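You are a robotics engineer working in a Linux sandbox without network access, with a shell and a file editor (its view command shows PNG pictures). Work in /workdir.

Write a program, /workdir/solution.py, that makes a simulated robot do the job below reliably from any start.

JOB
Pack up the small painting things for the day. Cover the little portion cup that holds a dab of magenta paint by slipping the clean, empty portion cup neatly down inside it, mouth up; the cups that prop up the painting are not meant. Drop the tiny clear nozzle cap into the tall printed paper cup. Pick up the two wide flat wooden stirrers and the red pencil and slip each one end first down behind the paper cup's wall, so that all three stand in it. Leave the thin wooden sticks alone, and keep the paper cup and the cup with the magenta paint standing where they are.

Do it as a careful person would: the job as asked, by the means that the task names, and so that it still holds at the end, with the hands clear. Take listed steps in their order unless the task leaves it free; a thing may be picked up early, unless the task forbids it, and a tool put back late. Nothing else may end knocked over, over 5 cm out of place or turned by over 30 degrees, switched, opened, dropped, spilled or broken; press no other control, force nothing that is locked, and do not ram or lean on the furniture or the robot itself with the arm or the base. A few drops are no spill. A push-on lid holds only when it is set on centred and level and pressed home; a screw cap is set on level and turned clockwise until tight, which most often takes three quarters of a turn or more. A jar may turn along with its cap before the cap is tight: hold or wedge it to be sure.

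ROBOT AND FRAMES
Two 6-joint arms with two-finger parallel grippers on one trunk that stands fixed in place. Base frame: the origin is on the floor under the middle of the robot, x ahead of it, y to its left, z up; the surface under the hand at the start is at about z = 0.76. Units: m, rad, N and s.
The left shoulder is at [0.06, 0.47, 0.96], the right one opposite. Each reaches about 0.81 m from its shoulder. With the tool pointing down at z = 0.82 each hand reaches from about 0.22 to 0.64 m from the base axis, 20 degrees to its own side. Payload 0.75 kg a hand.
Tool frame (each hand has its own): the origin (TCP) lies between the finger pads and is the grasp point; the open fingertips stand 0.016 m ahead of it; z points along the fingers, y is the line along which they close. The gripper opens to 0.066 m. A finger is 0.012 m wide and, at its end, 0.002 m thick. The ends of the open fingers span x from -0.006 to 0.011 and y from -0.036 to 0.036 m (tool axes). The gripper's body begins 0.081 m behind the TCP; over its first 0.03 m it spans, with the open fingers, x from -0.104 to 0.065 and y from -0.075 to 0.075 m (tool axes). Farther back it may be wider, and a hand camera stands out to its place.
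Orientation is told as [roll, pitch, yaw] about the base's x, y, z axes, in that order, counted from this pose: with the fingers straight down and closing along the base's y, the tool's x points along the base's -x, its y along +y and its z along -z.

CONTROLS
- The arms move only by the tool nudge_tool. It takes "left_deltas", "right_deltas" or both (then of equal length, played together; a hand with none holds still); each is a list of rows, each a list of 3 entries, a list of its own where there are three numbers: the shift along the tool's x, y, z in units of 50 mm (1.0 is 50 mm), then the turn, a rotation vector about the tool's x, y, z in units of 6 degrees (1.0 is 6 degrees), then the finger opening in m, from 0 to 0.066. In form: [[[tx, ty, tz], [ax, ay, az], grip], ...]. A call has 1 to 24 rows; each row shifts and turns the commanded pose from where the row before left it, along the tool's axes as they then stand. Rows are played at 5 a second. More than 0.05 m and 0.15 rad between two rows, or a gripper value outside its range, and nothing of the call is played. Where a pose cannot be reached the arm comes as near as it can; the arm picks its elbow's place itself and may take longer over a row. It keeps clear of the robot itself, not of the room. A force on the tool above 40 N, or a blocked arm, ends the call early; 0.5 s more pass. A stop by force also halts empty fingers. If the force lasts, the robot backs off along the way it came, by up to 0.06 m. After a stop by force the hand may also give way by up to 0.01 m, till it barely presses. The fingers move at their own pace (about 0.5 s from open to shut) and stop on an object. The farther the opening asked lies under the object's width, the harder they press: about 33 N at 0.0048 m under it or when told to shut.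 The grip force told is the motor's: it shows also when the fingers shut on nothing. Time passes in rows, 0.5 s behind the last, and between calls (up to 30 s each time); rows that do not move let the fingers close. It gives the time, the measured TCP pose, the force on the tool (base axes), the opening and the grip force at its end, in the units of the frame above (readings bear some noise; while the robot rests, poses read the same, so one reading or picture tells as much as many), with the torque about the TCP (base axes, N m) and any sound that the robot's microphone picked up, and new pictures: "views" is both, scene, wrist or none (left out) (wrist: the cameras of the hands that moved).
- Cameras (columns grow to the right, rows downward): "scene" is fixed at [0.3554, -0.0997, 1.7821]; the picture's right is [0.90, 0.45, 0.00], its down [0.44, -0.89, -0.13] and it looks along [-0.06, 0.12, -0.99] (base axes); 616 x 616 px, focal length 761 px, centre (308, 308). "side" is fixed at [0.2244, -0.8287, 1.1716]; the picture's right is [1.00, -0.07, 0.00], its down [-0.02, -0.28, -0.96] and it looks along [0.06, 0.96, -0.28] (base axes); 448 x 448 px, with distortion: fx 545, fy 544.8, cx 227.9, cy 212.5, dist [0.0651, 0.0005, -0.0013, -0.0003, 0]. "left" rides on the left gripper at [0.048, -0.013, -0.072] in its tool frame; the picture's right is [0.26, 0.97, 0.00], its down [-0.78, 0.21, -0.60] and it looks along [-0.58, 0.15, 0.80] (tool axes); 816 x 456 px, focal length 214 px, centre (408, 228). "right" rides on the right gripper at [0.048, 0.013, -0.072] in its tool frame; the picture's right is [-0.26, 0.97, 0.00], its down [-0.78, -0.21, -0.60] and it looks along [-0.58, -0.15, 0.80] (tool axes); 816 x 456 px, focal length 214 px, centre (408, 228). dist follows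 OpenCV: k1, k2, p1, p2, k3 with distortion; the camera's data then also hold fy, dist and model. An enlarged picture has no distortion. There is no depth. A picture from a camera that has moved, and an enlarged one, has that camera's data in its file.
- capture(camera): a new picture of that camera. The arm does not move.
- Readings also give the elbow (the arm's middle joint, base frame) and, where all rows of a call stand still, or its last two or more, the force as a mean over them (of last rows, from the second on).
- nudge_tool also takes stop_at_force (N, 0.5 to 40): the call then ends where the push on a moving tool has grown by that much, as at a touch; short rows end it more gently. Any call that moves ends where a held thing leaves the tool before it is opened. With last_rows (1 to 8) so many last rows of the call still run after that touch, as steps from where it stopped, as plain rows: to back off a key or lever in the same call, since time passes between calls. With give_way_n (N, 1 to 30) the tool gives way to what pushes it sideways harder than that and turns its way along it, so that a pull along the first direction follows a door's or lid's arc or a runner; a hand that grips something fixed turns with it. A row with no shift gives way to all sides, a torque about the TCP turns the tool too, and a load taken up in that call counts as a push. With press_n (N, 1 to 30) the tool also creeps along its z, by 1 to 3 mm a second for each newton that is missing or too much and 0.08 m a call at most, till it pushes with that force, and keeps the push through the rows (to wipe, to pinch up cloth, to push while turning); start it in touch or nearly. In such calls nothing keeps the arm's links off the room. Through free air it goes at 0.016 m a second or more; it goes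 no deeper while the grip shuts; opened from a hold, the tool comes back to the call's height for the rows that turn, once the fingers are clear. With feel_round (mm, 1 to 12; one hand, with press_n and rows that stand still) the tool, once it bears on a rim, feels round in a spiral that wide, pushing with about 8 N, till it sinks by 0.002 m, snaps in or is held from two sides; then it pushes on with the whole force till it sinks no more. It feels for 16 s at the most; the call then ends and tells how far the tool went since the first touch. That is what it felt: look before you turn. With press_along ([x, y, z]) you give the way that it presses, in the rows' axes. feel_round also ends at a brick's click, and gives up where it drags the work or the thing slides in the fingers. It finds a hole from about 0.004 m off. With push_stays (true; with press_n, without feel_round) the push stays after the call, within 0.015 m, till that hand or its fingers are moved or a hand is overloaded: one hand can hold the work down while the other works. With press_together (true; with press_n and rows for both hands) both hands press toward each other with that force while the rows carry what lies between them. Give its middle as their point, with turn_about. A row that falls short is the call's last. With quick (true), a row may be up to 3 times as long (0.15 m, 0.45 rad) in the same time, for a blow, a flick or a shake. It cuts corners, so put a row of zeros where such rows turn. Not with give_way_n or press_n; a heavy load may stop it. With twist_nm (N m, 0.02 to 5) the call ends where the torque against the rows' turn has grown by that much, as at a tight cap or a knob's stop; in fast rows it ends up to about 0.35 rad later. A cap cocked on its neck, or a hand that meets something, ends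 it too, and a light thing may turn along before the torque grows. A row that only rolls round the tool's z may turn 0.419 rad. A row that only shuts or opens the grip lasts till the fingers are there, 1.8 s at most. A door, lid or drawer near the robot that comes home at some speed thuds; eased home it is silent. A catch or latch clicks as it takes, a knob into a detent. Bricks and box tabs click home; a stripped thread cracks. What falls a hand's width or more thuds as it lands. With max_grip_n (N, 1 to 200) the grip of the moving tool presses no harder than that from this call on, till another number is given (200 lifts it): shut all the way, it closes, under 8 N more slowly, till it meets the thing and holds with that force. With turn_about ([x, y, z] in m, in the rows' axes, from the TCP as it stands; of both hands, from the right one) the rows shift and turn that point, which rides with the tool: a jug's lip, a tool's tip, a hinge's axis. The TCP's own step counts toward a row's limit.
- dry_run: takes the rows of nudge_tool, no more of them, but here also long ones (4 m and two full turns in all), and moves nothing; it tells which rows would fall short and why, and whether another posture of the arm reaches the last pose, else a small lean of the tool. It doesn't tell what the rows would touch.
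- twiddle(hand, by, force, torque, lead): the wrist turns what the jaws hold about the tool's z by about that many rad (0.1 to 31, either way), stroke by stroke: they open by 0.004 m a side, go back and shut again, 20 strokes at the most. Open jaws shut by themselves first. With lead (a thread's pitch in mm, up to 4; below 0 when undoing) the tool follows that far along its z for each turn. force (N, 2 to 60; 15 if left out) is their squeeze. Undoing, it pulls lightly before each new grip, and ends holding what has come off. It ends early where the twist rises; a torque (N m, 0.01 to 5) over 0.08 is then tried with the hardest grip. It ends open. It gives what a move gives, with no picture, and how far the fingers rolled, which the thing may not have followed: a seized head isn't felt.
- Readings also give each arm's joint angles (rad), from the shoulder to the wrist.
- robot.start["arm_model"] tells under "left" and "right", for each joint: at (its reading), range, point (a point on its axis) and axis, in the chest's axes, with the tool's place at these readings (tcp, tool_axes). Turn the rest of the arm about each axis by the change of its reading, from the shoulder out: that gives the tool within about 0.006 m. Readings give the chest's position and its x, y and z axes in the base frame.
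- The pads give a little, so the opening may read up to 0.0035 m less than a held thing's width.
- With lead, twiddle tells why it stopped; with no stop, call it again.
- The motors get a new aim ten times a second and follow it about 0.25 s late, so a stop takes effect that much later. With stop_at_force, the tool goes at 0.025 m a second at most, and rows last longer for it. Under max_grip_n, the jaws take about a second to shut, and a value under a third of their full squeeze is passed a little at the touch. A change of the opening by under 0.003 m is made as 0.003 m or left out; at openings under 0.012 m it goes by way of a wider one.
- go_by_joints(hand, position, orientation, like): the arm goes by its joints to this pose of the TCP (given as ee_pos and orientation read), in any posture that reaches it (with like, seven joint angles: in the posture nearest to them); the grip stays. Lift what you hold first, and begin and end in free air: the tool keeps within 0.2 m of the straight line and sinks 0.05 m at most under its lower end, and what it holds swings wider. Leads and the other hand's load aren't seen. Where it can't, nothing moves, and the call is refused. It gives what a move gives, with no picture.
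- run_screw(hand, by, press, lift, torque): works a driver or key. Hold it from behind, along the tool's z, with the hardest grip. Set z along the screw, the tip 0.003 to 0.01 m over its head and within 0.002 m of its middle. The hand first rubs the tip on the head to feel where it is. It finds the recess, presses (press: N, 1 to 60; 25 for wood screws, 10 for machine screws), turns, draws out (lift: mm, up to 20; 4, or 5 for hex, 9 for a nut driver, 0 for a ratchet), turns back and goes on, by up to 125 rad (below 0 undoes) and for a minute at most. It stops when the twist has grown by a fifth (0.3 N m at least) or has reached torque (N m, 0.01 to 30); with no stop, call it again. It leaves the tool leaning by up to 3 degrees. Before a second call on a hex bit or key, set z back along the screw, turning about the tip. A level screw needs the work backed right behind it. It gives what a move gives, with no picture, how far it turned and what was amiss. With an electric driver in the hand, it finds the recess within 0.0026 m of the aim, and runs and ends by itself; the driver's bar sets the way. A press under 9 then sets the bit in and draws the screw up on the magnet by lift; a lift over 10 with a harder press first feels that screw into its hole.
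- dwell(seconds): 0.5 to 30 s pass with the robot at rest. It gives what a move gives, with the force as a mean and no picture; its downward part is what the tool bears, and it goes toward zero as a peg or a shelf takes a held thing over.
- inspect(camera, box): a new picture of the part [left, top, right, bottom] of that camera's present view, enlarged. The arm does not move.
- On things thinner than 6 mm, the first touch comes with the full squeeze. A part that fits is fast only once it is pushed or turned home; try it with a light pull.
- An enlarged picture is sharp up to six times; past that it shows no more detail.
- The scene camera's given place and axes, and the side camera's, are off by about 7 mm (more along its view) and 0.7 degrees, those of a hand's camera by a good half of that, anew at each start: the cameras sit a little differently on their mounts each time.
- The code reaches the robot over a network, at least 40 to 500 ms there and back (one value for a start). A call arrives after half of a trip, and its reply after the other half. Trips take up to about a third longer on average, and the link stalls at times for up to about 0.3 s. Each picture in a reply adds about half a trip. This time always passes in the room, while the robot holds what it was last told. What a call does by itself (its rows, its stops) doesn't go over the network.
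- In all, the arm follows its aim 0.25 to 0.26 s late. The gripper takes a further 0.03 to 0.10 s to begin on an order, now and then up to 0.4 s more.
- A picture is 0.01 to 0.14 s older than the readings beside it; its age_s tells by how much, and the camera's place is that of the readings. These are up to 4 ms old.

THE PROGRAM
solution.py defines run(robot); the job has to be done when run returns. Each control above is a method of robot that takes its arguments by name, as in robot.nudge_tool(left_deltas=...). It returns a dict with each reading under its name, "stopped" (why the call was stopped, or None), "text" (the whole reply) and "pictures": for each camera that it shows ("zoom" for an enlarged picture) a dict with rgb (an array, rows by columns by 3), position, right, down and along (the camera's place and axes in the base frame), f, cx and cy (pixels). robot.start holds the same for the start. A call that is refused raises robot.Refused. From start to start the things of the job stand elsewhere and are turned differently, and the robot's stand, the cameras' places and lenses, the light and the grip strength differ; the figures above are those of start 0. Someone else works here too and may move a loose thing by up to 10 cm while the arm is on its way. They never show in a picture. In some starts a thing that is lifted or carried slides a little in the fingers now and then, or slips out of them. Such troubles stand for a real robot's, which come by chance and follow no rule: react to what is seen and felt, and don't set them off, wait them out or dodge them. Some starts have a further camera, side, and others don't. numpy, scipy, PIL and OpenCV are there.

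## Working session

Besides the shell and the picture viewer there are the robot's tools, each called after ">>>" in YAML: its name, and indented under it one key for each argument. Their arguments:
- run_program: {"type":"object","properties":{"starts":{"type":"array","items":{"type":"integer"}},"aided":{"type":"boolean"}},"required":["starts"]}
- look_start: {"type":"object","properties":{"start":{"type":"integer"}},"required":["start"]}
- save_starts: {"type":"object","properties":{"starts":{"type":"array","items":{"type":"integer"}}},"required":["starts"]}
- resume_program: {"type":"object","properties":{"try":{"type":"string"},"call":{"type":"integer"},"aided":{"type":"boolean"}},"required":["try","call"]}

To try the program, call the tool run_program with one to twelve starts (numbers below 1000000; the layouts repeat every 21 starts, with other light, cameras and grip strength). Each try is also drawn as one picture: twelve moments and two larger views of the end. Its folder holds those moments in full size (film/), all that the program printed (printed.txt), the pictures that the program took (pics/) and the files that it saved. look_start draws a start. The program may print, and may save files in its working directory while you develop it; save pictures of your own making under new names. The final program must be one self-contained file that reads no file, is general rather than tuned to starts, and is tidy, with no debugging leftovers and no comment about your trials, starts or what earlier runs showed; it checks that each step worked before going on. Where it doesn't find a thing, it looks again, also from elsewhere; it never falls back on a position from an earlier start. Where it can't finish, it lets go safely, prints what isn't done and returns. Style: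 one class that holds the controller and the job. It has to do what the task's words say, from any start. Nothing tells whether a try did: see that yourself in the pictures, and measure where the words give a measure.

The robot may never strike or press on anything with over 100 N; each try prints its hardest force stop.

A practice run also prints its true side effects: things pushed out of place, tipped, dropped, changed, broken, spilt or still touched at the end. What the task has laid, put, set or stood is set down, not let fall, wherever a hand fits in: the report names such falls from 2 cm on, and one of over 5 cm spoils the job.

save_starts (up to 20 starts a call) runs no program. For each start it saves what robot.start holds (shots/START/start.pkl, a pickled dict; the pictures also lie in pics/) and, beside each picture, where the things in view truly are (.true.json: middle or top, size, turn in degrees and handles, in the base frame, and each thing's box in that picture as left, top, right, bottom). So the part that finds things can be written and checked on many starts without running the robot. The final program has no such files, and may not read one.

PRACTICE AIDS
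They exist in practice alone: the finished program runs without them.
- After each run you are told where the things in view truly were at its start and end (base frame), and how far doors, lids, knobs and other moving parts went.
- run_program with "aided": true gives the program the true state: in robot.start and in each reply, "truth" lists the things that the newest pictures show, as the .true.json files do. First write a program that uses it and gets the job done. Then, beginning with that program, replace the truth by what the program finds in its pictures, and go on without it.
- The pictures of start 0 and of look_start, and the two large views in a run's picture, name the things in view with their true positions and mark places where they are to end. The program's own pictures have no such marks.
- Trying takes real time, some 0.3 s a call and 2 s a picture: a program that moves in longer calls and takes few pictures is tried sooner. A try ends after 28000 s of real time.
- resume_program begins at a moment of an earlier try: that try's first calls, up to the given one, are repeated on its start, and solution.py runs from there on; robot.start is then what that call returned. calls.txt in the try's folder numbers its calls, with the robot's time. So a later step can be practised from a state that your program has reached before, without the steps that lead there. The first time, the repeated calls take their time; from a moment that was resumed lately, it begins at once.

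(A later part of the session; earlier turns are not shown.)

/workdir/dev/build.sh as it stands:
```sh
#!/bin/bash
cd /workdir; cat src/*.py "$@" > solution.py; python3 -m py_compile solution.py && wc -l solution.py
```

```bash
cd /workdir; cat src/f_job.py | sed -n 420,800p
```

```text
            (ends, score), least = fit_pose(scorer, thing.ends, np.eye(3), spread), 0.2
        self.trace("find_again", thing.name, score, (ends - thing.ends) * 1000)
        if score < least:
            self.vacant.append(thing.ends.mean(0))
            raise Mishap(f"the {thing.name} is not where it was")
        thing.ends = ends

    def look_at(self, arm, thing, near):
        self.find_again(self.close_up(arm.name, self.hand_view(arm), outline(thing, near + 0.012)), thing, near)

    def trace(self, *what):
        pass

    # ---- the steps

    def come_over(self, arm, thing, grasp, height):
        """Brings the open hand over a thing, checking on the way; grasp() gives the pose to take it."""
        place, axes = grasp()
        self.travel(arm, place + UP * 0.09, axes)
        self.take_bearings(arm)
        self.look_at(arm, thing, 0.010)
        place, axes = grasp()
        self.slide(arm, place + UP * height, axes)
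        self.settle(arm, place + UP * height, axes, 0.002)
        self.look_at(arm, thing, 0.005)
        return grasp()

    def aim_cup(self, arm, painted):
        """Measures the held cup and the one under it in one picture; gives the pose that centres it."""
        place, axes = self.pose(arm)
        held = Record(shape=PORTION, ends=place + arm.load.ends @ axes.T)
        view = self.close_up(arm.name, self.hand_view(arm), np.vstack([outline(held, 0.012), outline(painted, 0.008)]))
        held.ends, upper = fit_pose(outline_scorer(view, hull_mask(view, []), PORTION, place), held.ends, axes,
                                    [0.002, 0.0003, 0.002, 0.005, 0.08, 0])
        ends, lower = fit_pose(outline_scorer(view, hull_mask(view, [outline(held, 0.001)]), PORTION, painted.ends[1]),
                               painted.ends, np.eye(3), [0.002, 0.002, 0.0007, 0, 0, 0])
        self.trace("aim", upper, lower, ((held.ends - place) @ axes - arm.load.ends) * 1000, (ends - painted.ends)[1] * 1000, (held.ends[0] - ends[1]) * 1000)
        if upper < 0.28 or lower < 0.13:
            raise Mishap("the two portion cups are not where they should be")
        arm.load.ends, painted.ends = (held.ends - place) @ axes, ends
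        return held.ends[0] - ends[1]

    def plan_cup(self, cup, end, goals, outer=None):
        """The arm and its axes for taking the clean cup by this end, and for setting it on one of the goals.

        To set it into an outer cup, the hand leans so that its camera sees that one past the load.
        """
        frame = frame_along(cup.ends[end] - cup.ends[1 - end])
        plans = []
        for arm in self.arms:
            pick = grasps(arm, cup.ends[end], frame, CUP_HOLD, OPEN, self.obstacles(cup, outer if is_stacked(cup) else None))
            blind = 4 * np.maximum(pick.leans - 0.05, 0) if outer else 0
            picking = pick.marks - 0.6 * pick.leans ** 2 - blind - 2 * pick.axes[..., 2, 1] ** 2
            for goal in goals:
                turned = turn_onto(frame[:, 2], goal[end] - goal[1 - end]) @ frame
                put = grasps(arm, goal[end], turned, CUP_HOLD, OPEN, self.obstacles(cup, outer))
                marks = picking[:, :, None] + (put.marks - 2 * put.axes[..., 2, 1] ** 2)[:, None]
                marks -= 0.02 * (pick.yaws[0, :, None] - put.yaws[0]) ** 2
                i, j, k = np.unravel_index(marks.argmax(), marks.shape)
                plans.append((marks.max(), arm, pick.axes[i, j], put.axes[i, k], goal))
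        mark, *plan = max(plans, key=lambda plan: plan[0])
        self.trace("plan", mark, plan[0].name, plan[1][:, 2], plan[2][:, 2])
        if mark < -2.2:
            raise Mishap("no hand can get at the clean cup")
        return plan

    def reach_round(self, arm, thing, axes, hold, share, height):
        """Brings the hand over a round thing; the point hold is to meet this share of its height."""
        planned = axis_of(thing)

        def grasp():
            turned = turn_onto(planned, axis_of(thing)) @ axes
            return thing.ends[0] + share * (thing.ends[1] - thing.ends[0]) - turned @ hold, turned
        return self.come_over(arm, thing, grasp, height)

    def pick_up(self, arm, thing, place, axes, force):
        self.slide(arm, place, axes, 0.03)
        self.settle(arm, place, axes, 0.0015)
        self.take(arm, thing, thing.ends, force)
        self.trace("taken")
        self.lift(arm, 0.05)
        self.check_load(arm)

    def turn_cup(self, cup):
        """Gives the toppled cup a quarter turn: from its mouth onto its side, from there upright."""
        spots = np.array([open_spot(arm, self.obstacles(cup)) + UP * 0.002 for arm in self.arms])
        if axis_of(cup)[2] > -0.5:
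            end, goals = 1, resting(PORTION, spots, 0.0, 0.0)
        else:
            end, goals = 0, np.vstack([resting(PORTION, spots, yaw, 1.85) for yaw in np.arange(6) * np.pi / 3])
        arm, picking, axes, goal = self.plan_cup(cup, end, goals)
        self.pick_up(arm, cup, *self.reach_round(arm, cup, picking, CUP_HOLD, end, 0.035), 4)
        place = goal.mean(0) - axes @ arm.load.ends.mean(0)
        self.travel(arm, place + UP * 0.04, axes)
        self.trace("turned")
        self.slide(arm, place, axes, 0.025)
        self.let_go(arm, 0.012)
        self.trace("stood")
        self.lift(arm, 0.07, 0.04)
        self.park(arm)

    def nest_cup(self):
        clean, painted = self.find(CLEAN_CUP), self.find(PAINT_CUP)
        if axis_of(clean)[2] < 0.5:
            return self.turn_cup(clean)
        arm, picking, axes, _ = self.plan_cup(clean, 1, [painted.ends + UP * NESTED], painted)
        place, picking = self.reach_round(arm, clean, picking, CUP_HOLD, 1, 0.025)
        if not is_nested(clean, painted):
            self.pick_up(arm, clean, place, picking, 4)
            self.slip_cup_in(arm, axes, painted)
            clean.ends = painted.ends + UP * NESTED
            self.look_at(arm, clean, 0.006)
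        self.lift(arm, 0.04)
        if not is_nested(clean, painted):
            raise Mishap("the clean cup sits askew")
        self.pack(clean, painted)
        self.park(arm)

    def slip_cup_in(self, arm, axes, painted):
        """Centres the held cup over the other by sight, lowers it in, and lets go."""
        place = stepped_back(arm, painted.ends[1] + UP * 0.012 - axes @ arm.load.ends[0], axes)
        self.travel(arm, place, axes)
        self.settle(arm, place, axes, 0.002)
        self.look_at(arm, painted, 0.006)
        self.aim_cup(arm, painted)
        axes = turn_onto(axes @ (arm.load.ends[1] - arm.load.ends[0]), UP) @ axes

        def lower_to(height, slack):
            goal = painted.ends[1] + UP * height - axes @ arm.load.ends[0]
            self.slide(arm, goal, axes, 0.02)
            self.settle(arm, goal, axes, slack, upright=0.25)
            self.check_load(arm)

        lower_to(0.006, 0.001)
        self.aim_cup(arm, painted)
        for _ in range(4):
            lower_to(0.002, 0.0006)
            if np.hypot(*self.aim_cup(arm, painted)[:2]) < 0.0011:
                break
        lower_to(-0.003, 0.0012)
        lower_to(NESTED + 0.0015 - PORTION.height, 0.002)
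        self.trace("lower")
        self.let_go(arm, 0.008)
        self.lift(arm, 0.03, 0.03)

    def plan_cap(self, cap, paper):
        """The arm and its axes for taking the cap, and its places and axes for dropping it."""
        way = axis_of(cap)
        plans = []
        for arm in self.arms:
            pick = grasps(arm, cap.ends.mean(0), swing(np.arctan2(way[1], way[0]), 0), CAP_HOLD, 0.04, self.obstacles(cap))
            marks = pick.marks - 0.6 * pick.leans ** 2 - 10 * (pick.axes[..., 1] @ way) ** 2
            axes = pick.axes.reshape(-1, 3, 3)[marks.argmax()]
            drop = cap_drops(arm, joints_for(arm, cap.ends[1], axes), paper, CAP_HOLD, self.obstacles(cap))
            best = drop.marks.argmax()
            plans.append((marks.max() + drop.marks[best], arm, axes, drop.places[best], drop.axes[best]))
        mark, *plan = max(plans, key=lambda plan: plan[0])
        self.trace("plan", mark, plan[0].name, plan[1][:, 2], plan[3][:, 2])
        if mark < -2.2:
            raise Mishap("no hand can get at the nozzle cap")
        return plan

    def drop_cap(self):
        cap, paper = self.find(NOZZLE_CAP), self.find(PAPER_CUP)
        arm, picking, places, axes = self.plan_cap(cap, paper)
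        hold = CAP_HOLD if stands_on_table(cap) else CAP_HOLD + [0, 0, 0.004]
        place, picking = self.reach_round(arm, cap, picking, hold, 0.5, 0.035)
        self.set_grip(arm, 0.04)
        self.pick_up(arm, cap, place, picking, 5)
        self.travel(arm, stepped_back(arm, places[-1], axes), axes)
        planned = paper.ends[0]
        self.look_at(arm, paper, 0.010)
        places = places + paper.ends[0] - planned
        self.slide(arm, places[-1], axes, 0.04)
        self.settle(arm, places[-1], axes, 0.002)
        self.slide(arm, places[0], axes, 0.04)
        self.check_load(arm)
        self.trace("in")
        self.let_go(arm, 0.005)
        self.forget(NOZZLE_CAP)
        self.slide(arm, places[-1], axes)
        self.peer_into(arm, paper)
        self.park(arm)

    def measure_held_stick(self, arm, paper):
        """Measures how the held stick hangs over the paper cup, from above and from the other hand."""
        place, axes = self.pose(arm)
        load = arm.load
        ends = place + load.ends @ axes.T
        views = self.views_of(np.vstack([outline(paper, 0.02), circle(ends[0], 0.03)]), arm)
        if fit_cup(views[1], paper.ends[0], PAPER, 0.010)[1] < 0.5:
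            self.find_again(views[0], paper, 0.010)
        bare = (load.shape.length - load.shape.painted) / 2
        shares = np.linspace(bare + 0.004, load.shape.length - 0.03, 20) / load.shape.length
        scorer = stick_scorer(views, load.shape, ends.mean(0), shares, place + hand_corners(arm.width) @ axes.T)
        found, score = fit_pose(scorer, ends[::-1], axes, [0.003, 0.002, 0.003, 0.015, 0.1, 0.015])
        self.trace("held", score, scorer(ends[None, ::-1], 2)[0], (found[::-1] - ends) @ axes * 1000)
        if score > max(0.45, scorer(ends[None, ::-1], 2)[0] + 0.06):
            trust = min(np.linalg.norm(found[0] - ends[1]) / 0.018, 1)      # a small change may be noise
            load.ends = load.ends + trust * (found[::-1] - ends) @ axes

    def plan_stick(self, name, paper, width):
        """Which stick of this name to take next, with which arm, and how; None if none can be pinched."""
        plans = []
        for stick, arm in product(self.named(name), self.arms):
            points = self.obstacles(stick)
            for (side, lean), marks in zip(PINCHES, pinches(arm, stick, width, points)):
                if marks.max() > -1.2:
                    end = marks.argmax()
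                    place, axes = stick_grasp(stick, end, side, lean)
                    load = Record(ends=(stick.ends[[end, 1 - end]] - place) @ axes, shape=stick.shape)
                    ways = insertions(arm, joints_for(arm, place, axes), paper, load, width, points)
                    mark = marks.max() + ways.marks.max() - lean ** 2 - 0.05 * (side < 0)
                    plans.append((mark, stick, arm, end, side, lean))
        mark, *plan = max(plans, key=lambda plan: plan[0], default=[-np.inf])
        self.trace("plan", mark, *([plan[1].name] + plan[2:] if plan else []))
        return plan or None

    def plan_drag(self, name, width):
        """Which stick of this name to drag, by which share of its length, how far, and with which arm and axes."""
        options, plans = [], []
        for stick in self.named(name):
            points = self.obstacles(stick)
            for share, shift, moved, scrape in drags(stick, points):
                mark = max(pinches(arm, moved, width, points).max() for arm in self.arms) - 200 * scrape
                options.append((mark, stick, share, shift, points))
        for mark, stick, share, shift, points in sorted(options, key=lambda option: -option[0]):
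            for arm in self.arms if mark > max([plan[0] for plan in plans], default=-3) else []:
                spot = stick.ends[0] + share * (stick.ends[1] - stick.ends[0]) + UP * 0.004
                ways = [grasps(arm, spot + k * shift, np.eye(3), TIP, 0.0, points) for k in (0, 0.5, 1)]
                marks = np.min([way.marks for way in ways], 0) - 0.6 * ways[0].leans ** 2
                plans.append((mark + marks.max(), stick, share, shift, arm, ways[0].axes.reshape(-1, 3, 3)[marks.argmax()]))
        mark, *plan = max(plans, key=lambda plan: plan[0], default=[-np.inf])
        self.trace("plan drag", mark, len(plans), *(plan[1:3] + [plan[3].name, plan[4][:, 2]] if plan else []))
        if mark < -2.2:
            raise Mishap(f"no hand can get at the {name}")
        return plan

    def drag_stick(self, name, width):
        """Drags a stick into the open with the tips of the shut fingers."""
        stick, share, shift, arm, axes = self.plan_drag(name, width)

        def touch():
            spot = stick.ends[0] + share * (stick.ends[1] - stick.ends[0])
            corner = TIP + [TIP_HALF_WIDTH * np.clip(-8 * axes[2, 0], -1, 1), 0, 0]
            return spot + UP * stick.shape.thick / 2 - axes @ corner, axes
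        self.set_grip(arm, 0.012)
        place, axes = self.come_over(arm, stick, touch, 0.03)
        self.set_grip(arm, 0)
        self.slide(arm, place + UP * 0.008, axes, 0.04)
        self.touch_down(arm, place, axes)
        self.trace("touched")
        pressing = dict(press_n=5, press_along=(-UP @ axes).tolist())
        self.play(arm, [arm.command] * 5, **pressing)
        self.slide(arm, self.pose(arm)[0] + shift, axes, 0.03, **pressing)
        self.trace("dragged")
        self.lift(arm, 0.07)
        self.park(arm)

    def stand_stick(self, name):
        gap = 0.008
        width, paper = self.find(name).shape.width + 2 * gap, self.find(PAPER_CUP)
        plan = self.plan_stick(name, paper, width)
        if plan is None:
            return self.drag_stick(name, width)
        stick, arm, end, side, lean = plan
        place, axes = self.come_over(arm, stick, lambda: stick_grasp(stick, end, side, lean), 0.04)
        self.set_grip(arm, width)
        self.slide(arm, place + UP * 0.008, axes, 0.04)
        self.settle(arm, place + UP * 0.008, axes, 0.001)
        self.touch_down(arm, place, axes)
        self.take(arm, stick, stick.ends[[end, 1 - end]], 18)
        self.trace("taken")
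        self.lift(arm, 0.02, 0.03)
        self.lift(arm, 0.07)
        self.check_load(arm)
        self.trace("lifted")

        ways = insertions(arm, arm.q, paper, arm.load, width, self.obstacles())
        for _ in range(3):
            best = ways.marks.argmax()
            self.trace("way", ways.marks[best], np.degrees([ways.towards[best], ways.tilt[best]]), (ways.foot[best] - paper.ends[0]) * 1000, ways.axes[best][:, 2])
            places, axes = ways.places[best], ways.axes[best]
            self.travel(arm, places[-1], axes)
            self.settle(arm, places[-1], axes, 0.002)
            self.check_load(arm)
            self.trace("over")
            planned = axes @ arm.load.ends[1] - paper.ends[0]
            self.measure_held_stick(arm, paper)
            miss = at_height(axes @ arm.load.ends[1] - paper.ends[0] - planned, 0)
            if np.linalg.norm(miss) < 0.008:
                break
            ways = insertions(arm, arm.q, paper, arm.load, width, self.obstacles())
        else:
            raise Mishap(f"the {name} does not stay put in the fingers")
        places = places - miss
        self.slide(arm, places[2], axes, 0.03)
        self.check_load(arm)
        self.slide(arm, places[1], axes, 0.05)
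        self.settle(arm, places[1], axes, 0.002)
        self.slide(arm, places[0], axes, 0.025)
        self.trace("in")
        self.let_go(arm, gap)
        stick.ends = ways.foot[best] - np.outer([0, stick.shape.length], ways.down[best])
        self.pack(stick)
        self.slide(arm, places[0] - 0.04 * axes[:, 2], axes)
        self.lift(arm, 0.05)
        self.park(arm)

    def touch_down(self, arm, place, axes):
        """Lowers the fingertips in small steps until the table stops them, and eases off."""
        self.slide(arm, place, axes, 0.015)
        step = joints_for(arm, place - UP * 0.002, axes) - joints_for(arm, place, axes)
        self.trace("touch0", (self.pose(arm)[0] - place) * 1000)
        for _ in range(5):
            before = self.pose(arm)[0][2]
            self.play(arm, [arm.command + step] * 2)
            self.trace("touch", (self.pose(arm)[0] - place) * 1000)
            if before - self.pose(arm)[0][2] < 0.0005:
                self.play(arm, [arm.command - 1.5 * step])
                return
        raise Mishap("the fingertips did not meet the table")

    def attempt(self, name):
        """Packs one thing of this name."""
        self.look_for(name)
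        if self.count(name) < WANTED[name]:
            {CLEAN_CUP: self.nest_cup, NOZZLE_CAP: self.drop_cap}.get(name, partial(self.stand_stick, name))()

    def succeeds(self, step, *arguments):
        """Does a step, and tells whether it went as planned."""
        try:
            step(*arguments)
        except (Mishap, self.robot.Refused) as mishap:
            print(f"Setback: {mishap}.")
            self.trace("MISHAP", mishap)
            return False
        return True

    def get_clear(self):
        """Gets both hands empty and parked."""
        for arm in self.arms:
            if not (arm.parked or any(self.succeeds(self.withdraw, arm) for _ in range(3))):
                self.succeeds(self.let_go, arm, OPEN)
                raise Mishap(f"the {arm.name} arm cannot get clear")

    def work(self):
        for arm in self.arms:
            self.park(arm)
        self.survey()
        self.calibrate()
        for name in WANTED:
            for arm in self.arms:
                arm.setbacks = []
            while self.count(name) < WANTED[name] and self.tries[name] < ATTEMPTS * WANTED[name]:
                self.tries[name] += 1
                self.succeeds(self.attempt, name)
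                self.get_clear()
                self.survey()

    def run(self):
        if not self.succeeds(self.work):
            self.succeeds(self.get_clear)
        for name in WANTED:
            if self.count(name) < WANTED[name]:
                print(f"Not done: the {name} is not packed.")


def run(robot):
    Packer(robot).run()
```

```bash
cd /workdir; cat src/e_plan.py; cat dev/hooks.py; cat dev/fumble.py; cat dev/ev.sh; cat dev/rep.py
```

```text
# ---------------------------------------------------------------------------- planning

PINCHES = list(product((1, -1), np.radians([0, 12, 24])))      # sides and leans for taking a stick


def hand_parts(width):
    """The hand as tapered boxes, each by its front and its back: x from, x to, |y| from, |y| to, z."""
    w = width / 2
    return np.array([
        [[-0.005, 0.009, w, w + 0.002, 0.016], [-0.028, 0.028, w, w + 0.022, -0.040]],      # fingers
        [[-0.028, 0.028, w, w + 0.022, -0.040], [-0.028, 0.028, w, w + 0.022, -0.075]],
        [[-0.032, 0.032, 0.0, 0.076, -0.075], [-0.032, 0.032, 0.0, 0.076, -0.110]],         # their rail
        [[0.030, 0.066, 0.0, 0.026, -0.063], [0.030, 0.066, 0.0, 0.026, -0.095]],           # cameras
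        [[-0.105, -0.03, 0.0, 0.024, -0.081], [-0.122, -0.03, 0.0, 0.024, -0.142]],
        [[-0.045, 0.045, 0.0, 0.045, -0.110], [-0.045, 0.045, 0.0, 0.045, -0.240]]])        # wrist


def hand_corners(width):
    return np.array([[[face[i], sign * face[3], face[4]] for face in part for i in (0, 1) for sign in (-1, 1)]
                     for part in hand_parts(width)])


def clearance(place, axes, width, points, load=None):
    """For each tool pose, how far the hand and its load stay from the points and the table.

    The fingers and the load may touch the table; the rest counts as 0.02 nearer to it than it is.
    """
    near = np.linalg.norm(points - place.mean(0), axis=1) < 0.28 + np.ptp(place, axis=0).max()
    local = ((points[near] - place[:, None]) @ axes).astype(np.float32)
    x, y, z = local[..., 0], abs(local[..., 1]), local[..., 2]
    heights = place[:, 2:] + axes[:, 2] @ hand_corners(width).reshape(-1, 3).T - TABLE
    gap = np.minimum(0.02 + 3 * heights[:, :16].min(1), heights[:, 16:].min(1) - 0.02)
    for front, back in hand_parts(width).astype(np.float32):
        share = np.clip((z - front[4]) / (back[4] - front[4]), 0, 1)
        x0, x1, y0, y1, z0 = (a + share * (b - a) for a, b in zip(front, back))
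        square = (x - np.clip(x, x0, x1)) ** 2 + (y - np.clip(y, y0, y1)) ** 2 + (z - z0) ** 2
        gap = np.minimum(gap, np.sqrt(square.min(1, initial=1)))
    if load:
        way, length = unit(load.ends[1] - load.ends[0]), np.linalg.norm(load.ends[1] - load.ends[0])
        side = unit(np.array([0, 1, 0]) - way[1] * way)
        offset = abs((local - load.ends.mean(0)) @ np.array([way, side, np.cross(way, side)]).T)
        apart = np.linalg.norm(np.maximum(offset - np.array([length, load.shape.width, load.shape.thick]) / 2, 0), axis=-1)
        gap = np.minimum(gap, apart.min(1, initial=1) * 1.5)
    return gap


def surface(thing):
    """Points all over a thing."""
    first, last = thing.ends
    shares = np.linspace(0, 1, int(np.linalg.norm(last - first) / 0.008) + 2)
    if is_flat(thing):
        side = unit(np.cross(UP, last - first)) * thing.shape.width / 2
        return np.vstack([first + np.outer(shares, last - first) + k * side for k in (-1, 1)])
    return np.vstack([circle(first + share * (last - first), radius, max(int(radius / 0.0011), 4), last - first)
                      for share, radius in zip(shares, np.interp(shares, [0, 1], radii(thing.shape)))])


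def fixed_obstacles(view):
    """Points on the robot's platform and over the tray and jars at the back of the table."""
    stand = np.array(list(product(STAND_FRONT - np.array([0, 0.03, 0.06]), np.arange(-0.5, 0.5, 0.02), [STAND_TOP])))
    grid = grid_round(WORKPLACE + UP * 0.02, WORK_HALF, 0.015)
    dark, seen = sample(view, dark_parts(view, 0.6).astype(np.float32), grid)
    taken = (dark > 0.5) & seen & (grid[..., 0] > WORKPLACE[0])
    inner = ndimage.binary_erosion(ndimage.binary_closing(taken, iterations=2), iterations=3)
    sparse = np.indices(taken.shape).sum(0) % 3 == 0
    return np.vstack([stand, grid[taken & ~inner] + UP * 0.02, grid[inner & sparse] + UP * 0.045])


def rate(arm, places, axes, width, points, load=None, enough=0.015):
    """Marks for ways of the tool, given by some places on each; 0 is best and below -1 is unfit."""
    margin = joint_margin(joints_for(arm, places, axes[:, None])).min(1)
    marks = np.full(len(axes), -9.0)
    fit = np.flatnonzero(margin > 0)
    for part in np.array_split(fit, len(fit) // 40 + 1) if len(fit) else []:
        gap = np.min([clearance(places[part, k], axes[part], width, points, load) for k in range(places.shape[1])], 0)
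        marks[part] = -1.5 * np.maximum(1 - gap / enough, 0) ** 2 - 0.4 * np.maximum(1 - margin[part] / 0.25, 0) ** 2
    return marks - misgiving(arm, places[:, 0], axes)


def misgiving(arm, places, axes):
    """What it costs in marks to use this arm again, the more so where it had a setback."""
    alike = [np.exp(((axes * old_axes).sum((1, 2)) - 3) / 0.3 - ((places - place) ** 2).sum(1) / 0.03)
             for place, old_axes in arm.setbacks]
    return 0.5 * np.tanh(0.15 * len(alike) + 0.6 * sum(alike))


def detour(arm, start, places, axes):
    """What it costs in marks to get from the joint angles start to these poses."""
    return 0.012 * ((joints_for(arm, places, axes) - start) ** 2).sum(-1)


def above(places, heights):
    return places[:, None] + np.outer(heights, UP)


def stepped_back(arm, place, axes):
    """A place beside this one from which the hand's camera sees it past the fingers, if in reach."""
    back = place - 0.022 * unit(at_height(axes[:, 0], 0))
    return back if joint_margin(joints_for(arm, back, axes)) > 0 else place


def grasps(arm, spot, frame, hold, width, points):
    """Ways to bring the point hold of the tool down to a spot, by lean and by yaw in a frame."""
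    yaws, leans = np.meshgrid(np.radians(np.arange(-180, 180, 10.0)), np.radians(np.arange(-50, 51, 5.0)))
    axes = frame @ tool_axes(yaws.ravel(), leans.ravel())
    marks = rate(arm, above(spot - axes @ hold, [0, 0.04, 0.09]), axes, width, points)
    return Record(yaws=yaws, leans=leans, axes=axes.reshape(*yaws.shape, 3, 3), marks=marks.reshape(yaws.shape))


def cap_drops(arm, start, paper, hold, points):
    """Ways to bring the held cap down into the paper cup's mouth, and their marks.

    Off the middle is better, for that leaves room for the sticks.
    """
    yaws, leans, depths, asides = np.array(list(product(
        np.radians(np.arange(-180, 180, 20.0)), np.radians(np.arange(-60, 31, 10.0)),
        [0.008, 0.018, 0.028, 0.038], [-0.012, -0.006, 0.0, 0.006, 0.012]))).T
    axes = tool_axes(yaws, leans)
    spots = paper.ends[1] - depths[:, None] * UP + asides[:, None] * heading(yaws)
    places = (spots - axes @ hold)[:, None] + np.outer(depths + 0.03, [0, 1])[..., None] * UP
    marks = rate(arm, places, axes, CAP.width + 0.01, points, enough=0.012) - detour(arm, start, places[:, 1], axes)
    return Record(places=places, axes=axes, marks=marks + 8 * depths + 14 * abs(asides) - 0.4)


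def lookout(arm, spot, points):
    """The tool's pose that puts its camera about at this spot, looking down; None if there is none."""
    yaws, leans, inwards = np.array(list(product(
        np.radians(np.arange(-180, 180, 15.0)), np.radians(np.arange(0, 31, 10.0)), [0.0, 0.02, 0.04]))).T
    axes = tool_axes(yaws, leans)
    spots = spot + np.outer(inwards, unit(at_height(arm.shoulder - spot, 0)))
    places = spots - axes @ (TIP - arm.camera_axes @ arm.tip_in_camera)
    marks = rate(arm, places[:, None], axes, OPEN, points) - detour(arm, arm.q, places, axes)
    best = (marks - 2 * (leans - 0.25) ** 2 - 6 * inwards).argmax()
    return (places[best], axes[best]) if marks[best] > -1 else None


def stick_grasp(stick, end, side, lean):
    """The tool's pose for pinching a lying stick near an end. The rest points to side of its x."""
    way = unit(stick.ends[1 - end] - stick.ends[end])
    axes = tool_axes(np.arctan2(-side * way[1], -side * way[0]), side * lean)
    spot = stick.ends[end] + way * STICK_INSET
    return at_height(spot, TABLE + TIP_HALF_WIDTH * abs(np.sin(lean))) - axes @ TIP, axes


def pinches(arm, stick, width, points):
    """Marks for pinching a lying stick, by side and lean, and by the end."""
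    places, axes = map(np.array, zip(*(stick_grasp(stick, end, *pinch) for pinch in PINCHES for end in (0, 1))))
    return rate(arm, above(places, [0, 0.04, 0.09]), axes, width, points, enough=0.008).reshape(-1, 2)


def drags(stick, points):
    """Ways to drag a lying stick by one spot, where it ends up, and how much it scrapes on the way."""
    room = stick.shape.width / 2 + 0.004
    low = np.array([at_height(point, stick.ends[0, 2]) for point in points if point[2] < TABLE + 0.05])
    low = low[segment_distance(low, *stick.ends) > room]
    for share, towards in product((0.1, 0.3, 0.7, 0.9), np.radians(np.arange(0, 360, 30.0))):
        shift, ends, gaps = 0.11 * heading(towards), stick.ends, []
        for _ in range(10):
            gaps.append(segment_distance(low, *ends).min())
            way = ends[1] - ends[0]
            turn = np.cross(way, shift / 10) / (way @ way) * (share - 0.5) / ((share - 0.5) ** 2 + 1 / 16)
            ends = ends[0] + share * way + shift / 10 + np.outer([-share, 1 - share], rot(turn) @ way)
        if ends[:, 0].min() > TABLE_FRONT:
            yield share, shift, Record(shape=stick.shape, ends=ends), np.maximum(room - np.array(gaps), 0).mean()


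def open_spot(arm, points):
    """The spot in easy reach of the arm that lies farthest from these points, tall ones above all."""
    spots = grid_round(np.array([0.37, 0.17 * arm.side, TABLE]), 0.08, 0.02).reshape(-1, 3)
    gaps = np.linalg.norm((points - spots[:, None])[..., :2], axis=-1) / (points[:, 2] - TABLE + 0.05)
    return spots[gaps.min(1).argmax()]


def insertions(arm, start, paper, load, width, points):
    """Ways to lower a held stick into the paper cup, leaning to its wall, and their marks."""
    towards, tilt, out, roll = np.array(list(product(
        np.radians(np.arange(-180, 180, 20.0)), np.radians([7, 11, 15]), [0.0, 0.005, 0.010, 0.015],
        np.radians(np.arange(0, 360, 15.0))))).T
    down = -np.cos(tilt)[:, None] * UP - np.sin(tilt)[:, None] * heading(towards)
    across = heading(towards + np.pi / 2)
    across = np.cos(roll)[:, None] * across + np.sin(roll)[:, None] * np.cross(down, across)
    way = unit(load.ends[1] - load.ends[0])
    closing = unit(np.array([0, 1, 0]) - way[1] * way)
    axes = np.stack([down, across, np.cross(down, across)], -1) @ np.array([way, closing, np.cross(way, closing)])
    foot = paper.ends[0] + UP * (PAPER.floor + STICK_DROP) + out[:, None] * heading(towards)
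    places = above(foot - axes @ load.ends[1], [0, 0.025, PAPER.height + 0.004])
    marks = rate(arm, places, axes, width, points, load) - detour(arm, start, places[:, 2], axes)
    marks += 0.06 * np.cos(towards) + tilt + 8 * out - 0.35
    return Record(places=places, axes=axes, towards=towards, tilt=tilt, foot=foot, down=down, marks=marks)


def headroom(arm, place, axes, points):
    """How far the tool has to rise straight up from this pose before it has room to swing."""
    heights = np.arange(0, 0.13, 0.02)
    places = above(place[None], heights)[0]
    gaps = clearance(places, np.tile(axes, (len(heights), 1, 1)), span(arm), points, arm.load)
    fit = (joint_margin(joints_for(arm, places, axes)) > 0) & (gaps > gaps[0] - 0.004)
    return heights[(np.minimum(gaps, 0.025) * np.cumprod(fit)).argmax()]


def span(arm):
    return arm.width if arm.load else arm.grip


def route(arm, goal, points):
    """Joint angles from where the arm is to the goal, arching over what is in the way."""
    shares = np.linspace(0, 1, 31)[:, None]
    tight = []
    for arch in (0.0, 0.08, 0.16, 0.28, 0.42, 0.6):
        path = arm.q + shares * (goal - arm.q)
        path[:, 1] -= arch * np.sin(np.pi * shares[:, 0]) ** 0.7
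        place, axes = true_pose(arm, path, arm.error)
        gap = clearance(place, axes, span(arm), points, arm.load)
        reaching = np.vstack([TIP, arm.load.ends]) if arm.load else TIP[None]
        gap = np.minimum(gap, (place[:, 2:] + axes[:, 2] @ reaching.T).min(1) - TABLE)
        rise = 0.03 * np.minimum(shares[:, 0] * 4, 1)
        short = (np.minimum(np.minimum(gap[0] + rise, gap[-1] + rise[::-1]), 0.03) - gap).max()
        if short < 0.004:
            return path
        if gap.min() > 0:
            tight.append((short + 0.02 * arch, path))
    return min(tight, key=lambda option: option[0])[1] if tight else None




import pickle, time, traceback
np.set_printoptions(precision=2, suppress=True, linewidth=200)
class Spy:
    def __init__(s, robot, dev):
        s.r, s.dev, s.start, s.Refused, s.n = robot, dev, robot.start, robot.Refused, 0
    def __getattr__(s, name):
        def call(**kw):
            r = getattr(s.r, name)(**kw); s.n += 1; s.dev.reply = r if 'left_ee_pos' in r else s.dev.reply
            if r.get('truth'): s.dev.truth = r['truth']
            s.dev.log.append(('call', s.n, name, kw, r))
            if r.get('stopped'): s.dev.out('STOPPED', r['stopped'])
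            return r
        return call
class Dev(Packer):
    PICS = True
    def __init__(s, robot):
        s.log = [('start', 0, 'start', {}, robot.start)]; s.f = open('out.txt', 'w'); s.reply = robot.start; s.truth = None
        super().__init__(Spy(robot, s))
    def out(s, *a):
        print(f'[{s.robot.n}]', *[round(float(x), 3) if isinstance(x, (float, np.floating)) else str(x).replace('\n', '') for x in a], file=s.f, flush=True)
    def trace(s, tag, *a):
        arm = min(s.arms, key=lambda a: abs(s.pose(a)[0][1]))
        if a: return s.out(tag, *a)
        s.out(tag, arm.name, s.pose(arm)[0] * 1000, 'w', arm.width * 1000, 'F', np.array(s.reply[arm.name + '_ft_force']), s.reply[arm.name + '_gripper_force'])
        if s.PICS:
            place, axes = s.pose(arm)
            v = s.close_up(arm.name, s.hand_view(arm), place + np.array(list(product([-0.03, 0.05], [-0.05, 0.05], [0, 0.03]))) @ axes.T)
            s.log.append(('trace', s.robot.n, tag, vars(v), dict(place=place, axes=axes, load=arm.load and arm.load.ends, arm=arm.name)))
    def views_of(s, points, *without):
        vs = super().views_of(points, *without); paper = s.named(PAPER_CUP)[0]; d = dict(paper=paper.ends, truth=s.truth)
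        for arm in without: d.update(zip(('place', 'axes'), s.pose(arm)), load=arm.load.ends, name=arm.load.thing.name)
        s.log.append(('held' if without else 'cup', s.robot.n, '', [vars(v) for v in vs], d)); return vs
    def close_up(s, camera, view, points):
        v = super().close_up(camera, view, points); s.log.append(('zoom', s.robot.n, camera, vars(v), dict(points=points))); return v
    def settle(s, arm, place, axes, *a, **k):
        n, before = s.robot.n, s.pose(arm)[0] - place
        super().settle(arm, place, axes, *a, **k); p, R = s.pose(arm)
        s.out('  settle', before * 1000, s.robot.n - n, (p - place) * 1000, np.degrees(unrot(R @ axes.T)))
    def learn(s):
        m = super().learn(); k = len(s.sightings[-1].z)
        s.out('learn', [len(x.z) for x in s.sightings], 'median', np.median(m), (m < 3).mean(), 'scene', s.error[:6] * 1000); return m
    def survey(s):
        t = time.process_time(); super().survey()
        s.log.append(('survey', s.robot.n, '', vars(s.scene()), dict(things=[(t.name, t.ends.copy()) for t in s.things()])))
        s.out('survey', len(s.marks), ' '.join(f'{t.name[-6:]}{np.round(t.ends.mean(0)[:2] * 1000).astype(int)}' for t in s.loose), '| packed', ' '.join(t.name[-3:] for t in s.packed), round(time.process_time() - t, 1))
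    def calibrate(s):
        old = [a.tip_in_camera for a in s.arms]; super().calibrate()
        for a, o in zip(s.arms, old): s.out(a.name, 'cam', -a.camera_axes @ (a.tip_in_camera - o) * 1e3, 'off', np.degrees(a.error[:9]), a.error[9:15] * 1e3, np.degrees(a.error[15:]))
def run(robot):
    d = Dev(robot)
    try: d.run()
    except Exception: print(traceback.format_exc()[-900:]); d.out(traceback.format_exc())
    finally: pickle.dump(d.log, open('log.pkl', 'wb'))
class Fumble(Dev):
    MODES = 'GD'
    DROPS = {CLEAN_CUP: 1, WIDE_STIRRER: 3}
    def __init__(s, robot):
        super().__init__(robot); s.done = Counter(); s.rng = np.random.default_rng(int(abs(robot.start['left_ee_pos'][0]) * 1e4) + 1); s.fuse = None
        inner = s.robot.__getattr__('nudge_tool')
        def nudge(**kw):
            key = next(k for k in kw if k.endswith('_deltas')); arm = s.arms[key[0] == 'r']
            if s.fuse is not None and arm.load:
                if s.fuse < len(kw[key]):
                    rows = kw[key][:s.fuse + 3]
                    for r in rows[s.fuse:]: r[2] = min(arm.width + 0.012, OPEN)
                    s.out('FUMBLE drop', arm.load.thing.name); s.fuse = None
                    s.note(inner(**{key: rows})); arm.grip = rows[-1][2]; arm.load = None
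                    p, R = tool_reading(s.reply, arm.name)
                    s.note(s.robot.go_by_joints(hand=arm.name, position=(p + UP * 0.01).tolist(), orientation=s.reply[arm.name + '_orientation']))
                    arm.command = inverse(arm.shoulder, p + UP * 0.01, R)
                    raise Mishap('fumbled')
                s.fuse -= len(kw[key])
            return inner(**kw)
        s.robot.nudge_tool = nudge
    def take(s, arm, thing, ends, force):
        s.fuse = None; super().take(arm, thing, ends, force)
        if 'G' in s.MODES and s.done[thing.name] < s.DROPS.get(thing.name, 0):
            s.done[thing.name] += 1; s.fuse = int(s.rng.integers(*((18, 42) if thing.name in STICKS else (4, 26))))
    def plan_stick(s, name, *a):
        if 'D' in s.MODES and not s.done['drag' + name]: s.done['drag' + name] = 1; s.out('FUMBLE drag'); return None
        return super().plan_stick(name, *a)
    def nest_cup(s):
        cup = s.find(CLEAN_CUP); k = s.done['topple']
        if k >= s.MODES.count('L'): return super().nest_cup()
        s.done['topple'] += 1; s.tries[CLEAN_CUP] -= 1; s.out('FUMBLE topple', k)
        spot = at_height(cup.ends.mean(0), TABLE + 0.002)[None]
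        if k == 0: end, goals = 1, [resting(PORTION, spot, yaw, lying_tilt(PORTION))[0] for yaw in np.arange(6) * np.pi / 3 + s.rng.uniform()]
        else: w = axis_of(cup); end, goals = 0, resting(PORTION, spot, np.arctan2(w[1], w[0]), 2.65)
        global grasps
        old = grasps
        def wide(arm, spot, frame, hold, width, points):
            yaws, leans = np.meshgrid(np.radians(np.arange(-180, 180, 10.0)), np.radians(np.arange(-80, 81, 5.0)))
            axes = frame @ tool_axes(yaws.ravel(), leans.ravel())
            marks = rate(arm, above(spot - axes @ hold, [0, 0.04, 0.09]), axes, width, points)
            return Record(yaws=yaws, leans=leans * 0.3, axes=axes.reshape(*yaws.shape, 3, 3), marks=marks.reshape(yaws.shape))
        if k: grasps = wide
        try: arm, picking, axes, goal = s.plan_cup(cup, end, goals)
        finally: grasps = old
        s.pick_up(arm, cup, *s.reach_round(arm, cup, picking, CUP_HOLD, end, 0.035), 4)
        place = goal.mean(0) - axes @ arm.load.ends.mean(0)
        s.travel(arm, place + UP * 0.04, axes); s.slide(arm, place, axes, 0.025); s.let_go(arm, 0.012); s.lift(arm, 0.07, 0.04); s.park(arm)
Dev = Fumble
if 'S' in Fumble.MODES: WANTED.pop(NOZZLE_CAP); WANTED[WIDE_STIRRER] = WANTED[RED_PENCIL] = 0
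#!/bin/bash
# ev.sh run lo hi : the events of a run
grep -v -e settle -e learn -e " cam " -e "specks nozzle" -e "\] touch0" -e "\] touch " -e "\] aim" -e inside /workdir/runs/$1/out.txt | awk -v lo=$2 -v hi=$3 '{n=substr($1,2)+0; if (n>=lo && n<=hi) print}' | sed -e 's/\[\[.*//' -e 's/  */ /g' | cut -c1-170
import glob,sys,re,pickle,numpy as np
# one line a run: scores and marks
for pre in sys.argv[1:]:
  for d in sorted(glob.glob(f'/workdir/runs/{pre}*'),key=lambda d:(d[:17],int(d.split('start')[1]))):
    T=open(d+'/out.txt').read().splitlines(); g=lambda k:[l for l in T if l.split(' ',1)[-1].strip().startswith(k)]
    f=lambda l,i:l.split()[i]
    nums=lambda l:[float(a) for a in re.findall(r'-?\d+\.\d*',l)]
    print(d[14:],'plan',' '.join(f'{float(f(l,2)):.1f}{f(l,3)[0]}' for l in g('plan')),'| way',' '.join(f'{float(f(l,2)):.1f}' for l in g('way')),
      '| held',' '.join(f'{float(f(l,2)):.1f}:{np.linalg.norm(nums(l)[-3:]):.0f}' for l in g('held')),'| in',' '.join(f'{float(f(l,2)):.2f}'[1:] for l in g('inside')),'| aims',len(g('aim')),f"{np.hypot(*nums(g('aim')[-1])[-3:-1]):.1f}" if g('aim') else '', '|',g('survey')[-1].split('packed')[1][:-4])
```

```bash
cd /workdir; dev/build.sh dev/hooks.py dev/fumble.py; df -h /workdir | tail -1; ls runs | tail -5; du -sh runs
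```

```text
1959 solution.py
/dev/vda        252G   16G   66G  19% /
023_start4
023_start7
024_start0
024_start11
024_start7
14G	runs
```

>>> run_program:
  starts: [0,7]

```text
start 0: the program ran to its end; ended at 897 s after 389 calls; force stops 0; side effects: portion cup tipped; paper cup was pushed out of place; picture: runs/025_start0/film.png
truly, at the start (base frame, m): clean portion cup middle [0.395, 0.032, 0.777], turned 85.0 degrees; clean portion cup middle [0.289, 0.059, 0.777], turned -141.0 degrees; nozzle cap middle [0.334, -0.04, 0.775], turned 0.0 degrees; paper cup middle [0.425, -0.057, 0.816], turned 87.0 degrees; wide stirrer middle [0.405, 0.16, 0.761], turned -177.0 degrees; wide stirrer middle [0.332, 0.117, 0.761], turned -3.0 degrees; pencil middle [0.391, -0.196, 0.764], turned -132.0 degrees; small riser cup middle [0.629, 0.103, 0.78], turned -90.0 degrees; small riser cup middle [0.626, -0.045, 0.78], turned -90.0 degrees
truly, at the end (base frame, m): clean portion cup middle [0.409, 0.022, 0.777], turned 129.0 degrees; clean portion cup middle [0.289, 0.059, 0.777], turned -141.0 degrees; nozzle cap middle [0.437, -0.159, 0.772], turned -110.0 degrees; paper cup middle [0.447, -0.164, 0.816], turned 104.0 degrees; wide stirrer middle [0.452, -0.192, 0.837], turned -65.0 degrees; wide stirrer middle [0.427, -0.159, 0.833], turned -9.0 degrees; pencil middle [0.48, -0.159, 0.85], turned 20.0 degrees; lid middle [0.561, -0.47, 0.842], turned -85.0 degrees; black paint tub middle [0.561, -0.47, 0.803], turned -85.0 degrees
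Setback: fumbled.
Setback: no hand can get at the clean cup.
Setback: no hand can get at the clean cup.
Setback: no hand can get at the clean cup.
Setback: no hand can get at the clean cup.
Setback: no hand can get at the clean cup.
Setback: fumbled.
Setback: fumbled.
Setback: fumbled.
Not done: the clean cup is not packed.

start 7: the program ran to its end; ended at 926 s after 428 calls; force stops 0; side effects: none; picture: runs/025_start7/film.png
truly, at the start (base frame, m): clean portion cup middle [0.449, 0.108, 0.777], turned -45.0 degrees; clean portion cup middle [0.35, 0.09, 0.777], turned -90.0 degrees; nozzle cap middle [0.332, -0.063, 0.775], turned 32.0 degrees; paper cup middle [0.476, 0.007, 0.816], turned 3.0 degrees; wide stirrer middle [0.45, 0.22, 0.761], turned 0.0 degrees; wide stirrer middle [0.39, 0.17, 0.761], turned 0.0 degrees; pencil middle [0.469, -0.138, 0.764], turned 70.0 degrees
truly, at the end (base frame, m): clean portion cup middle [0.351, 0.091, 0.799], turned -138.0 degrees; clean portion cup middle [0.351, 0.09, 0.777], turned -91.0 degrees; nozzle cap middle [0.472, -0.002, 0.772], turned 133.0 degrees; paper cup middle [0.476, 0.006, 0.816], turned 2.0 degrees; wide stirrer middle [0.502, 0.013, 0.838], turned 174.0 degrees; wide stirrer middle [0.446, 0.014, 0.838], turned -175.0 degrees; pencil middle [0.501, -0.013, 0.849], turned 140.0 degrees; lid middle [0.6, -0.4, 0.842], turned -90.0 degrees; black paint tub middle [0.6, -0.4, 0.803], turned -90.0 degrees
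Setback: fumbled.
Setback: fumbled.
Setback: fumbled.
Setback: fumbled.
```

```bash
cd /workdir; dev/ev.sh 025_start0 0 400 | cut -c1-200
```

```text
[4] survey 35 er cup[426 -60] paint[290 57] an cup[397 29] tirrer[333 116] tirrer[408 159] pencil[ 388 -204] le cap[335 -42] | packed 5.1
[40] survey 35 er cup[428 -56] paint[293 59] an cup[399 33] tirrer[335 117] tirrer[408 161] pencil[ 392 -199] le cap[338 -39] | packed 5.1
[40] plan -0.018 left [-0.03 -0.17 -0.98] [-0.03 -0.17 -0.98]
[44] find_again clean cup 0.99 
[46] find_again clean cup 0.985 
[49] taken left [399.13 32.31 795.69] w 38.0 F [-5.6 5.5 3.3] 6.0
[52] FUMBLE drop clean cup
[54] MISHAP fumbled
[61] specks clean cup [0.44]
[62] survey 36 er cup[429 -55] paint[293 59] tirrer[335 118] tirrer[408 161] pencil[ 393 -199] an cup[395 21] le cap[338 -39] | packed 9.6
[62] plan -2.418 right [ 0.02 0.58 -0.81] [-0.6 0.48 -0.64]
[62] MISHAP no hand can get at the clean cup
[64] specks clean cup [0.45]
[65] survey 35 er cup[429 -55] paint[293 59] tirrer[335 118] tirrer[409 161] pencil[ 393 -199] an cup[395 21] le cap[338 -39] | packed 9.4
[65] plan -2.418 right [ 0.02 0.58 -0.81] [-0.6 0.48 -0.64]
[65] MISHAP no hand can get at the clean cup
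[67] specks clean cup [0.44]
[68] survey 35 er cup[429 -55] paint[293 59] tirrer[335 118] tirrer[408 161] pencil[ 393 -199] an cup[395 21] le cap[338 -39] | packed 9.3
[68] plan -2.415 right [ 0.02 0.58 -0.81] [-0.6 0.48 -0.64]
[68] MISHAP no hand can get at the clean cup
[70] specks clean cup [0.44]
[71] survey 34 er cup[429 -55] paint[293 59] tirrer[335 118] tirrer[409 161] pencil[ 393 -199] an cup[395 21] le cap[338 -39] | packed 8.8
[71] plan -2.415 right [ 0.02 0.58 -0.81] [-0.6 0.48 -0.64]
[71] MISHAP no hand can get at the clean cup
[73] specks clean cup [0.44]
[74] survey 35 er cup[429 -55] paint[293 59] tirrer[335 118] tirrer[408 161] pencil[ 393 -199] an cup[395 21] le cap[338 -39] | packed 9.3
[74] plan -2.415 right [ 0.02 0.58 -0.81] [-0.6 0.48 -0.64]
[74] MISHAP no hand can get at the clean cup
[76] specks clean cup [0.44]
[77] survey 37 er cup[429 -55] paint[293 59] tirrer[335 118] tirrer[409 161] pencil[ 393 -199] an cup[395 21] le cap[338 -39] | packed 9.5
[77] plan -0.181 right [ 0.33 -0.07 -0.94] [ 0.34 0. -0.94]
[81] find_again nozzle cap 0.476 
[83] find_again nozzle cap 0.44 
[86] taken right [340.4 -39.67 779.28] w 14.4 F [3.6 9.4 6.7] 6.8
[92] find_again paper cup 0.587 
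[95] in right [442.07 -55.41 861.42] w 14.4 F [0.1 0.8 4.3] 6.6
[106] specks clean cup [0.44]
[106] survey 36 er cup[429 -55] paint[293 59] tirrer[335 118] tirrer[409 161] pencil[ 393 -199] an cup[395 21] | packed cap 10.1
[106] FUMBLE drag
[106] plan drag -0.0 14 0.9 [0.11 0. 0. ] left [ 0. 0. -1.]
[111] find_again wide stirrer 0.619 
[113] find_again wide stirrer 0.52 
[119] touched left [274.96 119.75 776.34] w 0.0 F [0.4 1. 6.5] 5.9
[122] dragged left [382.81 113.62 777.25] w 0.0 F [-13.6 10. 9.9] 5.8
[133] specks clean cup [0.45]
[133] survey 36 er cup[429 -56] paint[294 59] tirrer[447 112] tirrer[410 161] pencil[ 393 -199] an cup[395 20] | packed cap 10.7
[133] plan -0.237 left 1 1 0.0
[137] find_again wide stirrer 0.651 
[139] find_again wide stirrer 0.573 
[150] taken left [388.97 114.84 775.89] w 17.2 F [ 5.4 -5.2 7.2] 15.1
[153] lifted left [387.77 113.92 860.71] w 17.2 F [-0.8 1.9 -8.8] 15.7
[154] way -0.263 [140. 7.] [-11.49 9.64 11. ] [-0.18 -0.98 0.06]
[155] FUMBLE drop wide stirrer
[157] MISHAP fumbled
[168] specks clean cup [0.44]
[168] survey 33 er cup[430 -56] paint[294 59] tirrer[410 161] pencil[ 393 -199] an cup[395 20] | packed cap rer 11.1
[168] plan -1.113 left 0 -1 0.419
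[172] find_again wide stirrer 0.981 
[174] find_again wide stirrer 0.987 
[185] taken left [349.64 158.22 778.09] w 17.2 F [ 1.6 -3.2 5.8] 16.1
[188] lifted left [346.13 158.54 865.81] w 17.2 F [ -1.3 1.3 -10.1] 15.9
[189] way -0.752 [100. 7.] [-2.6 14.77 11. ] [ 0.17 -0.94 -0.29]
[190] FUMBLE drop wide stirrer
[192] MISHAP fumbled
[203] specks clean cup [0.41]
[203] survey 35 er cup[430 -56] paint[293 59] tirrer[346 16] pencil[ 393 -199] an cup[413 21] | packed cap rer 10.8
[203] plan -1.184 right 0 -1 0.419
[208] find_again wide stirrer 0.981 
[210] find_again wide stirrer 0.984 
[216] taken right [306. -28.97 778.83] w 17.2 F [-0.7 -2.6 3.4] 15.7
[219] lifted right [304.18 -30.26 864.54] w 17.2 F [-2.3 -2.5 -9.1] 15.0
[220] way -0.599 [100. 7.] [-2.6 14.77 11. ] [-0.15 0.84 -0.52]
[220] FUMBLE drop wide stirrer
[222] MISHAP fumbled
[233] specks clean cup [0.44]
[233] survey 32 er cup[430 -56] paint[293 59] tirrer[392 -19] pencil[ 393 -199] an cup[413 23] | packed cap rer 11.3
[233] plan -inf
[233] plan drag -1.87 12 0.1 [-0. -0.11 0. ] right [ 0.54 -0.2 -0.82]
[238] find_again wide stirrer 0.741 
[240] find_again wide stirrer 0.693 
[245] touched right [331.97 -29.35 780.45] w 0.0 F [ -3.3 -11.9 5. ] 0.0
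[248] dragged right [ 337.83 -122.25 779.87] w 0.0 F [ 3.8 18. 9.9] 0.1
[260] specks clean cup [0.48]
[260] survey 31 er cup[ 445 -131] paint[293 59] tirrer[ 399 -106] pencil[ 397 -209] an cup[413 23] | packed cap rer 11.6
[260] plan -inf
[260] plan drag -0.786 14 0.1 [-0.06 -0.1 0. ] right [ 0.17 -0.3 -0.94]
[266] find_again wide stirrer 0.981 
[268] find_again wide stirrer 0.981 
[273] touched right [ 342.87 -126.5 780.25] w 0.0 F [-4.3 -6.5 4.4] 2.5
[276] dragged right [ 296.83 -211.02 779.45] w 0.0 F [ 6.2 10.8 9.7] 1.7
[287] specks clean cup [0.49]
[287] survey 35 er cup[ 449 -174] paint[293 59] tirrer[ 352 -184] pencil[ 411 -234] an cup[413 23] | packed cap rer 11.1
[287] plan -0.332 right 0 1 0.0
[291] find_again wide stirrer 0.627 
[293] find_again wide stirrer 0.565 
[300] taken right [ 298.33 -210.28 776.33] w 17.2 F [-3.5 -3.7 4. ] 15.9
[303] lifted right [ 296.98 -211.45 862.84] w 17.2 F [ -1. -1.9 -11.3] 15.7
[304] way -0.18 [-60. 11.] [ 5. -8.66 11. ] [-0.25 0.95 0.19]
[307] over right [ 469.82 -218.55 1014.09] w 17.2 F [-16.1 -0.9 3.9] 15.7
[310] held 0.939 0.938 
[313] in right [ 470.24 -219.28 899.58] w 17.2 F [-14.9 -2.7 7.4] 15.7
[325] specks clean cup [0.46]
[325] survey 30 er cup[ 458 -178] paint[293 59] pencil[ 412 -236] an cup[413 23] | packed cap rer rer 10.4
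[325] FUMBLE drag
[325] plan drag -0.0 4 0.1 [-0.05 0.1 0. ] right [ 0. 0. -1.]
[330] find_again pencil 0.735 
[332] find_again pencil 0.637 
[337] touched right [ 349.2 -268.55 783.46] w 0.0 F [-1.4 -0.1 7.3] 0.0
[340] dragged right [ 300.92 -179.6 776.47] w 0.0 F [ -1.6 -15.5 9.2] 0.1
[351] specks clean cup [0.45]
[351] survey 34 er cup[ 455 -170] paint[293 59] pencil[ 409 -230] an cup[413 23] | packed cap rer rer 10.7
[351] plan -0.656 right 0 -1 0.209
[354] find_again pencil 0.904 
[356] find_again pencil 0.889 
[363] taken right [ 348.84 -260.98 777.78] w 6.4 F [-5.5 -3.8 8.6] 20.6
[366] lifted right [ 347.61 -263.33 863.18] w 6.4 F [ -2.7 -0.8 -10.5] 20.8
[367] way -0.16 [20. 7.] [14.1 5.13 11. ] [ 0.93 -0.18 -0.31]
[370] over right [ 472.48 -156.19 1042.88] w 6.4 F [ -7.1 -12. -0.4] 21.0
[373] held 0.94 0.93 
[376] in right [ 474. -154.74 927.58] w 6.4 F [3.7 3.4 6.1] 20.2
[389] specks clean cup [0.46]
[389] survey 30 er cup[ 451 -162] paint[293 59] an cup[413 23] | packed cap rer rer cil 11.9
```

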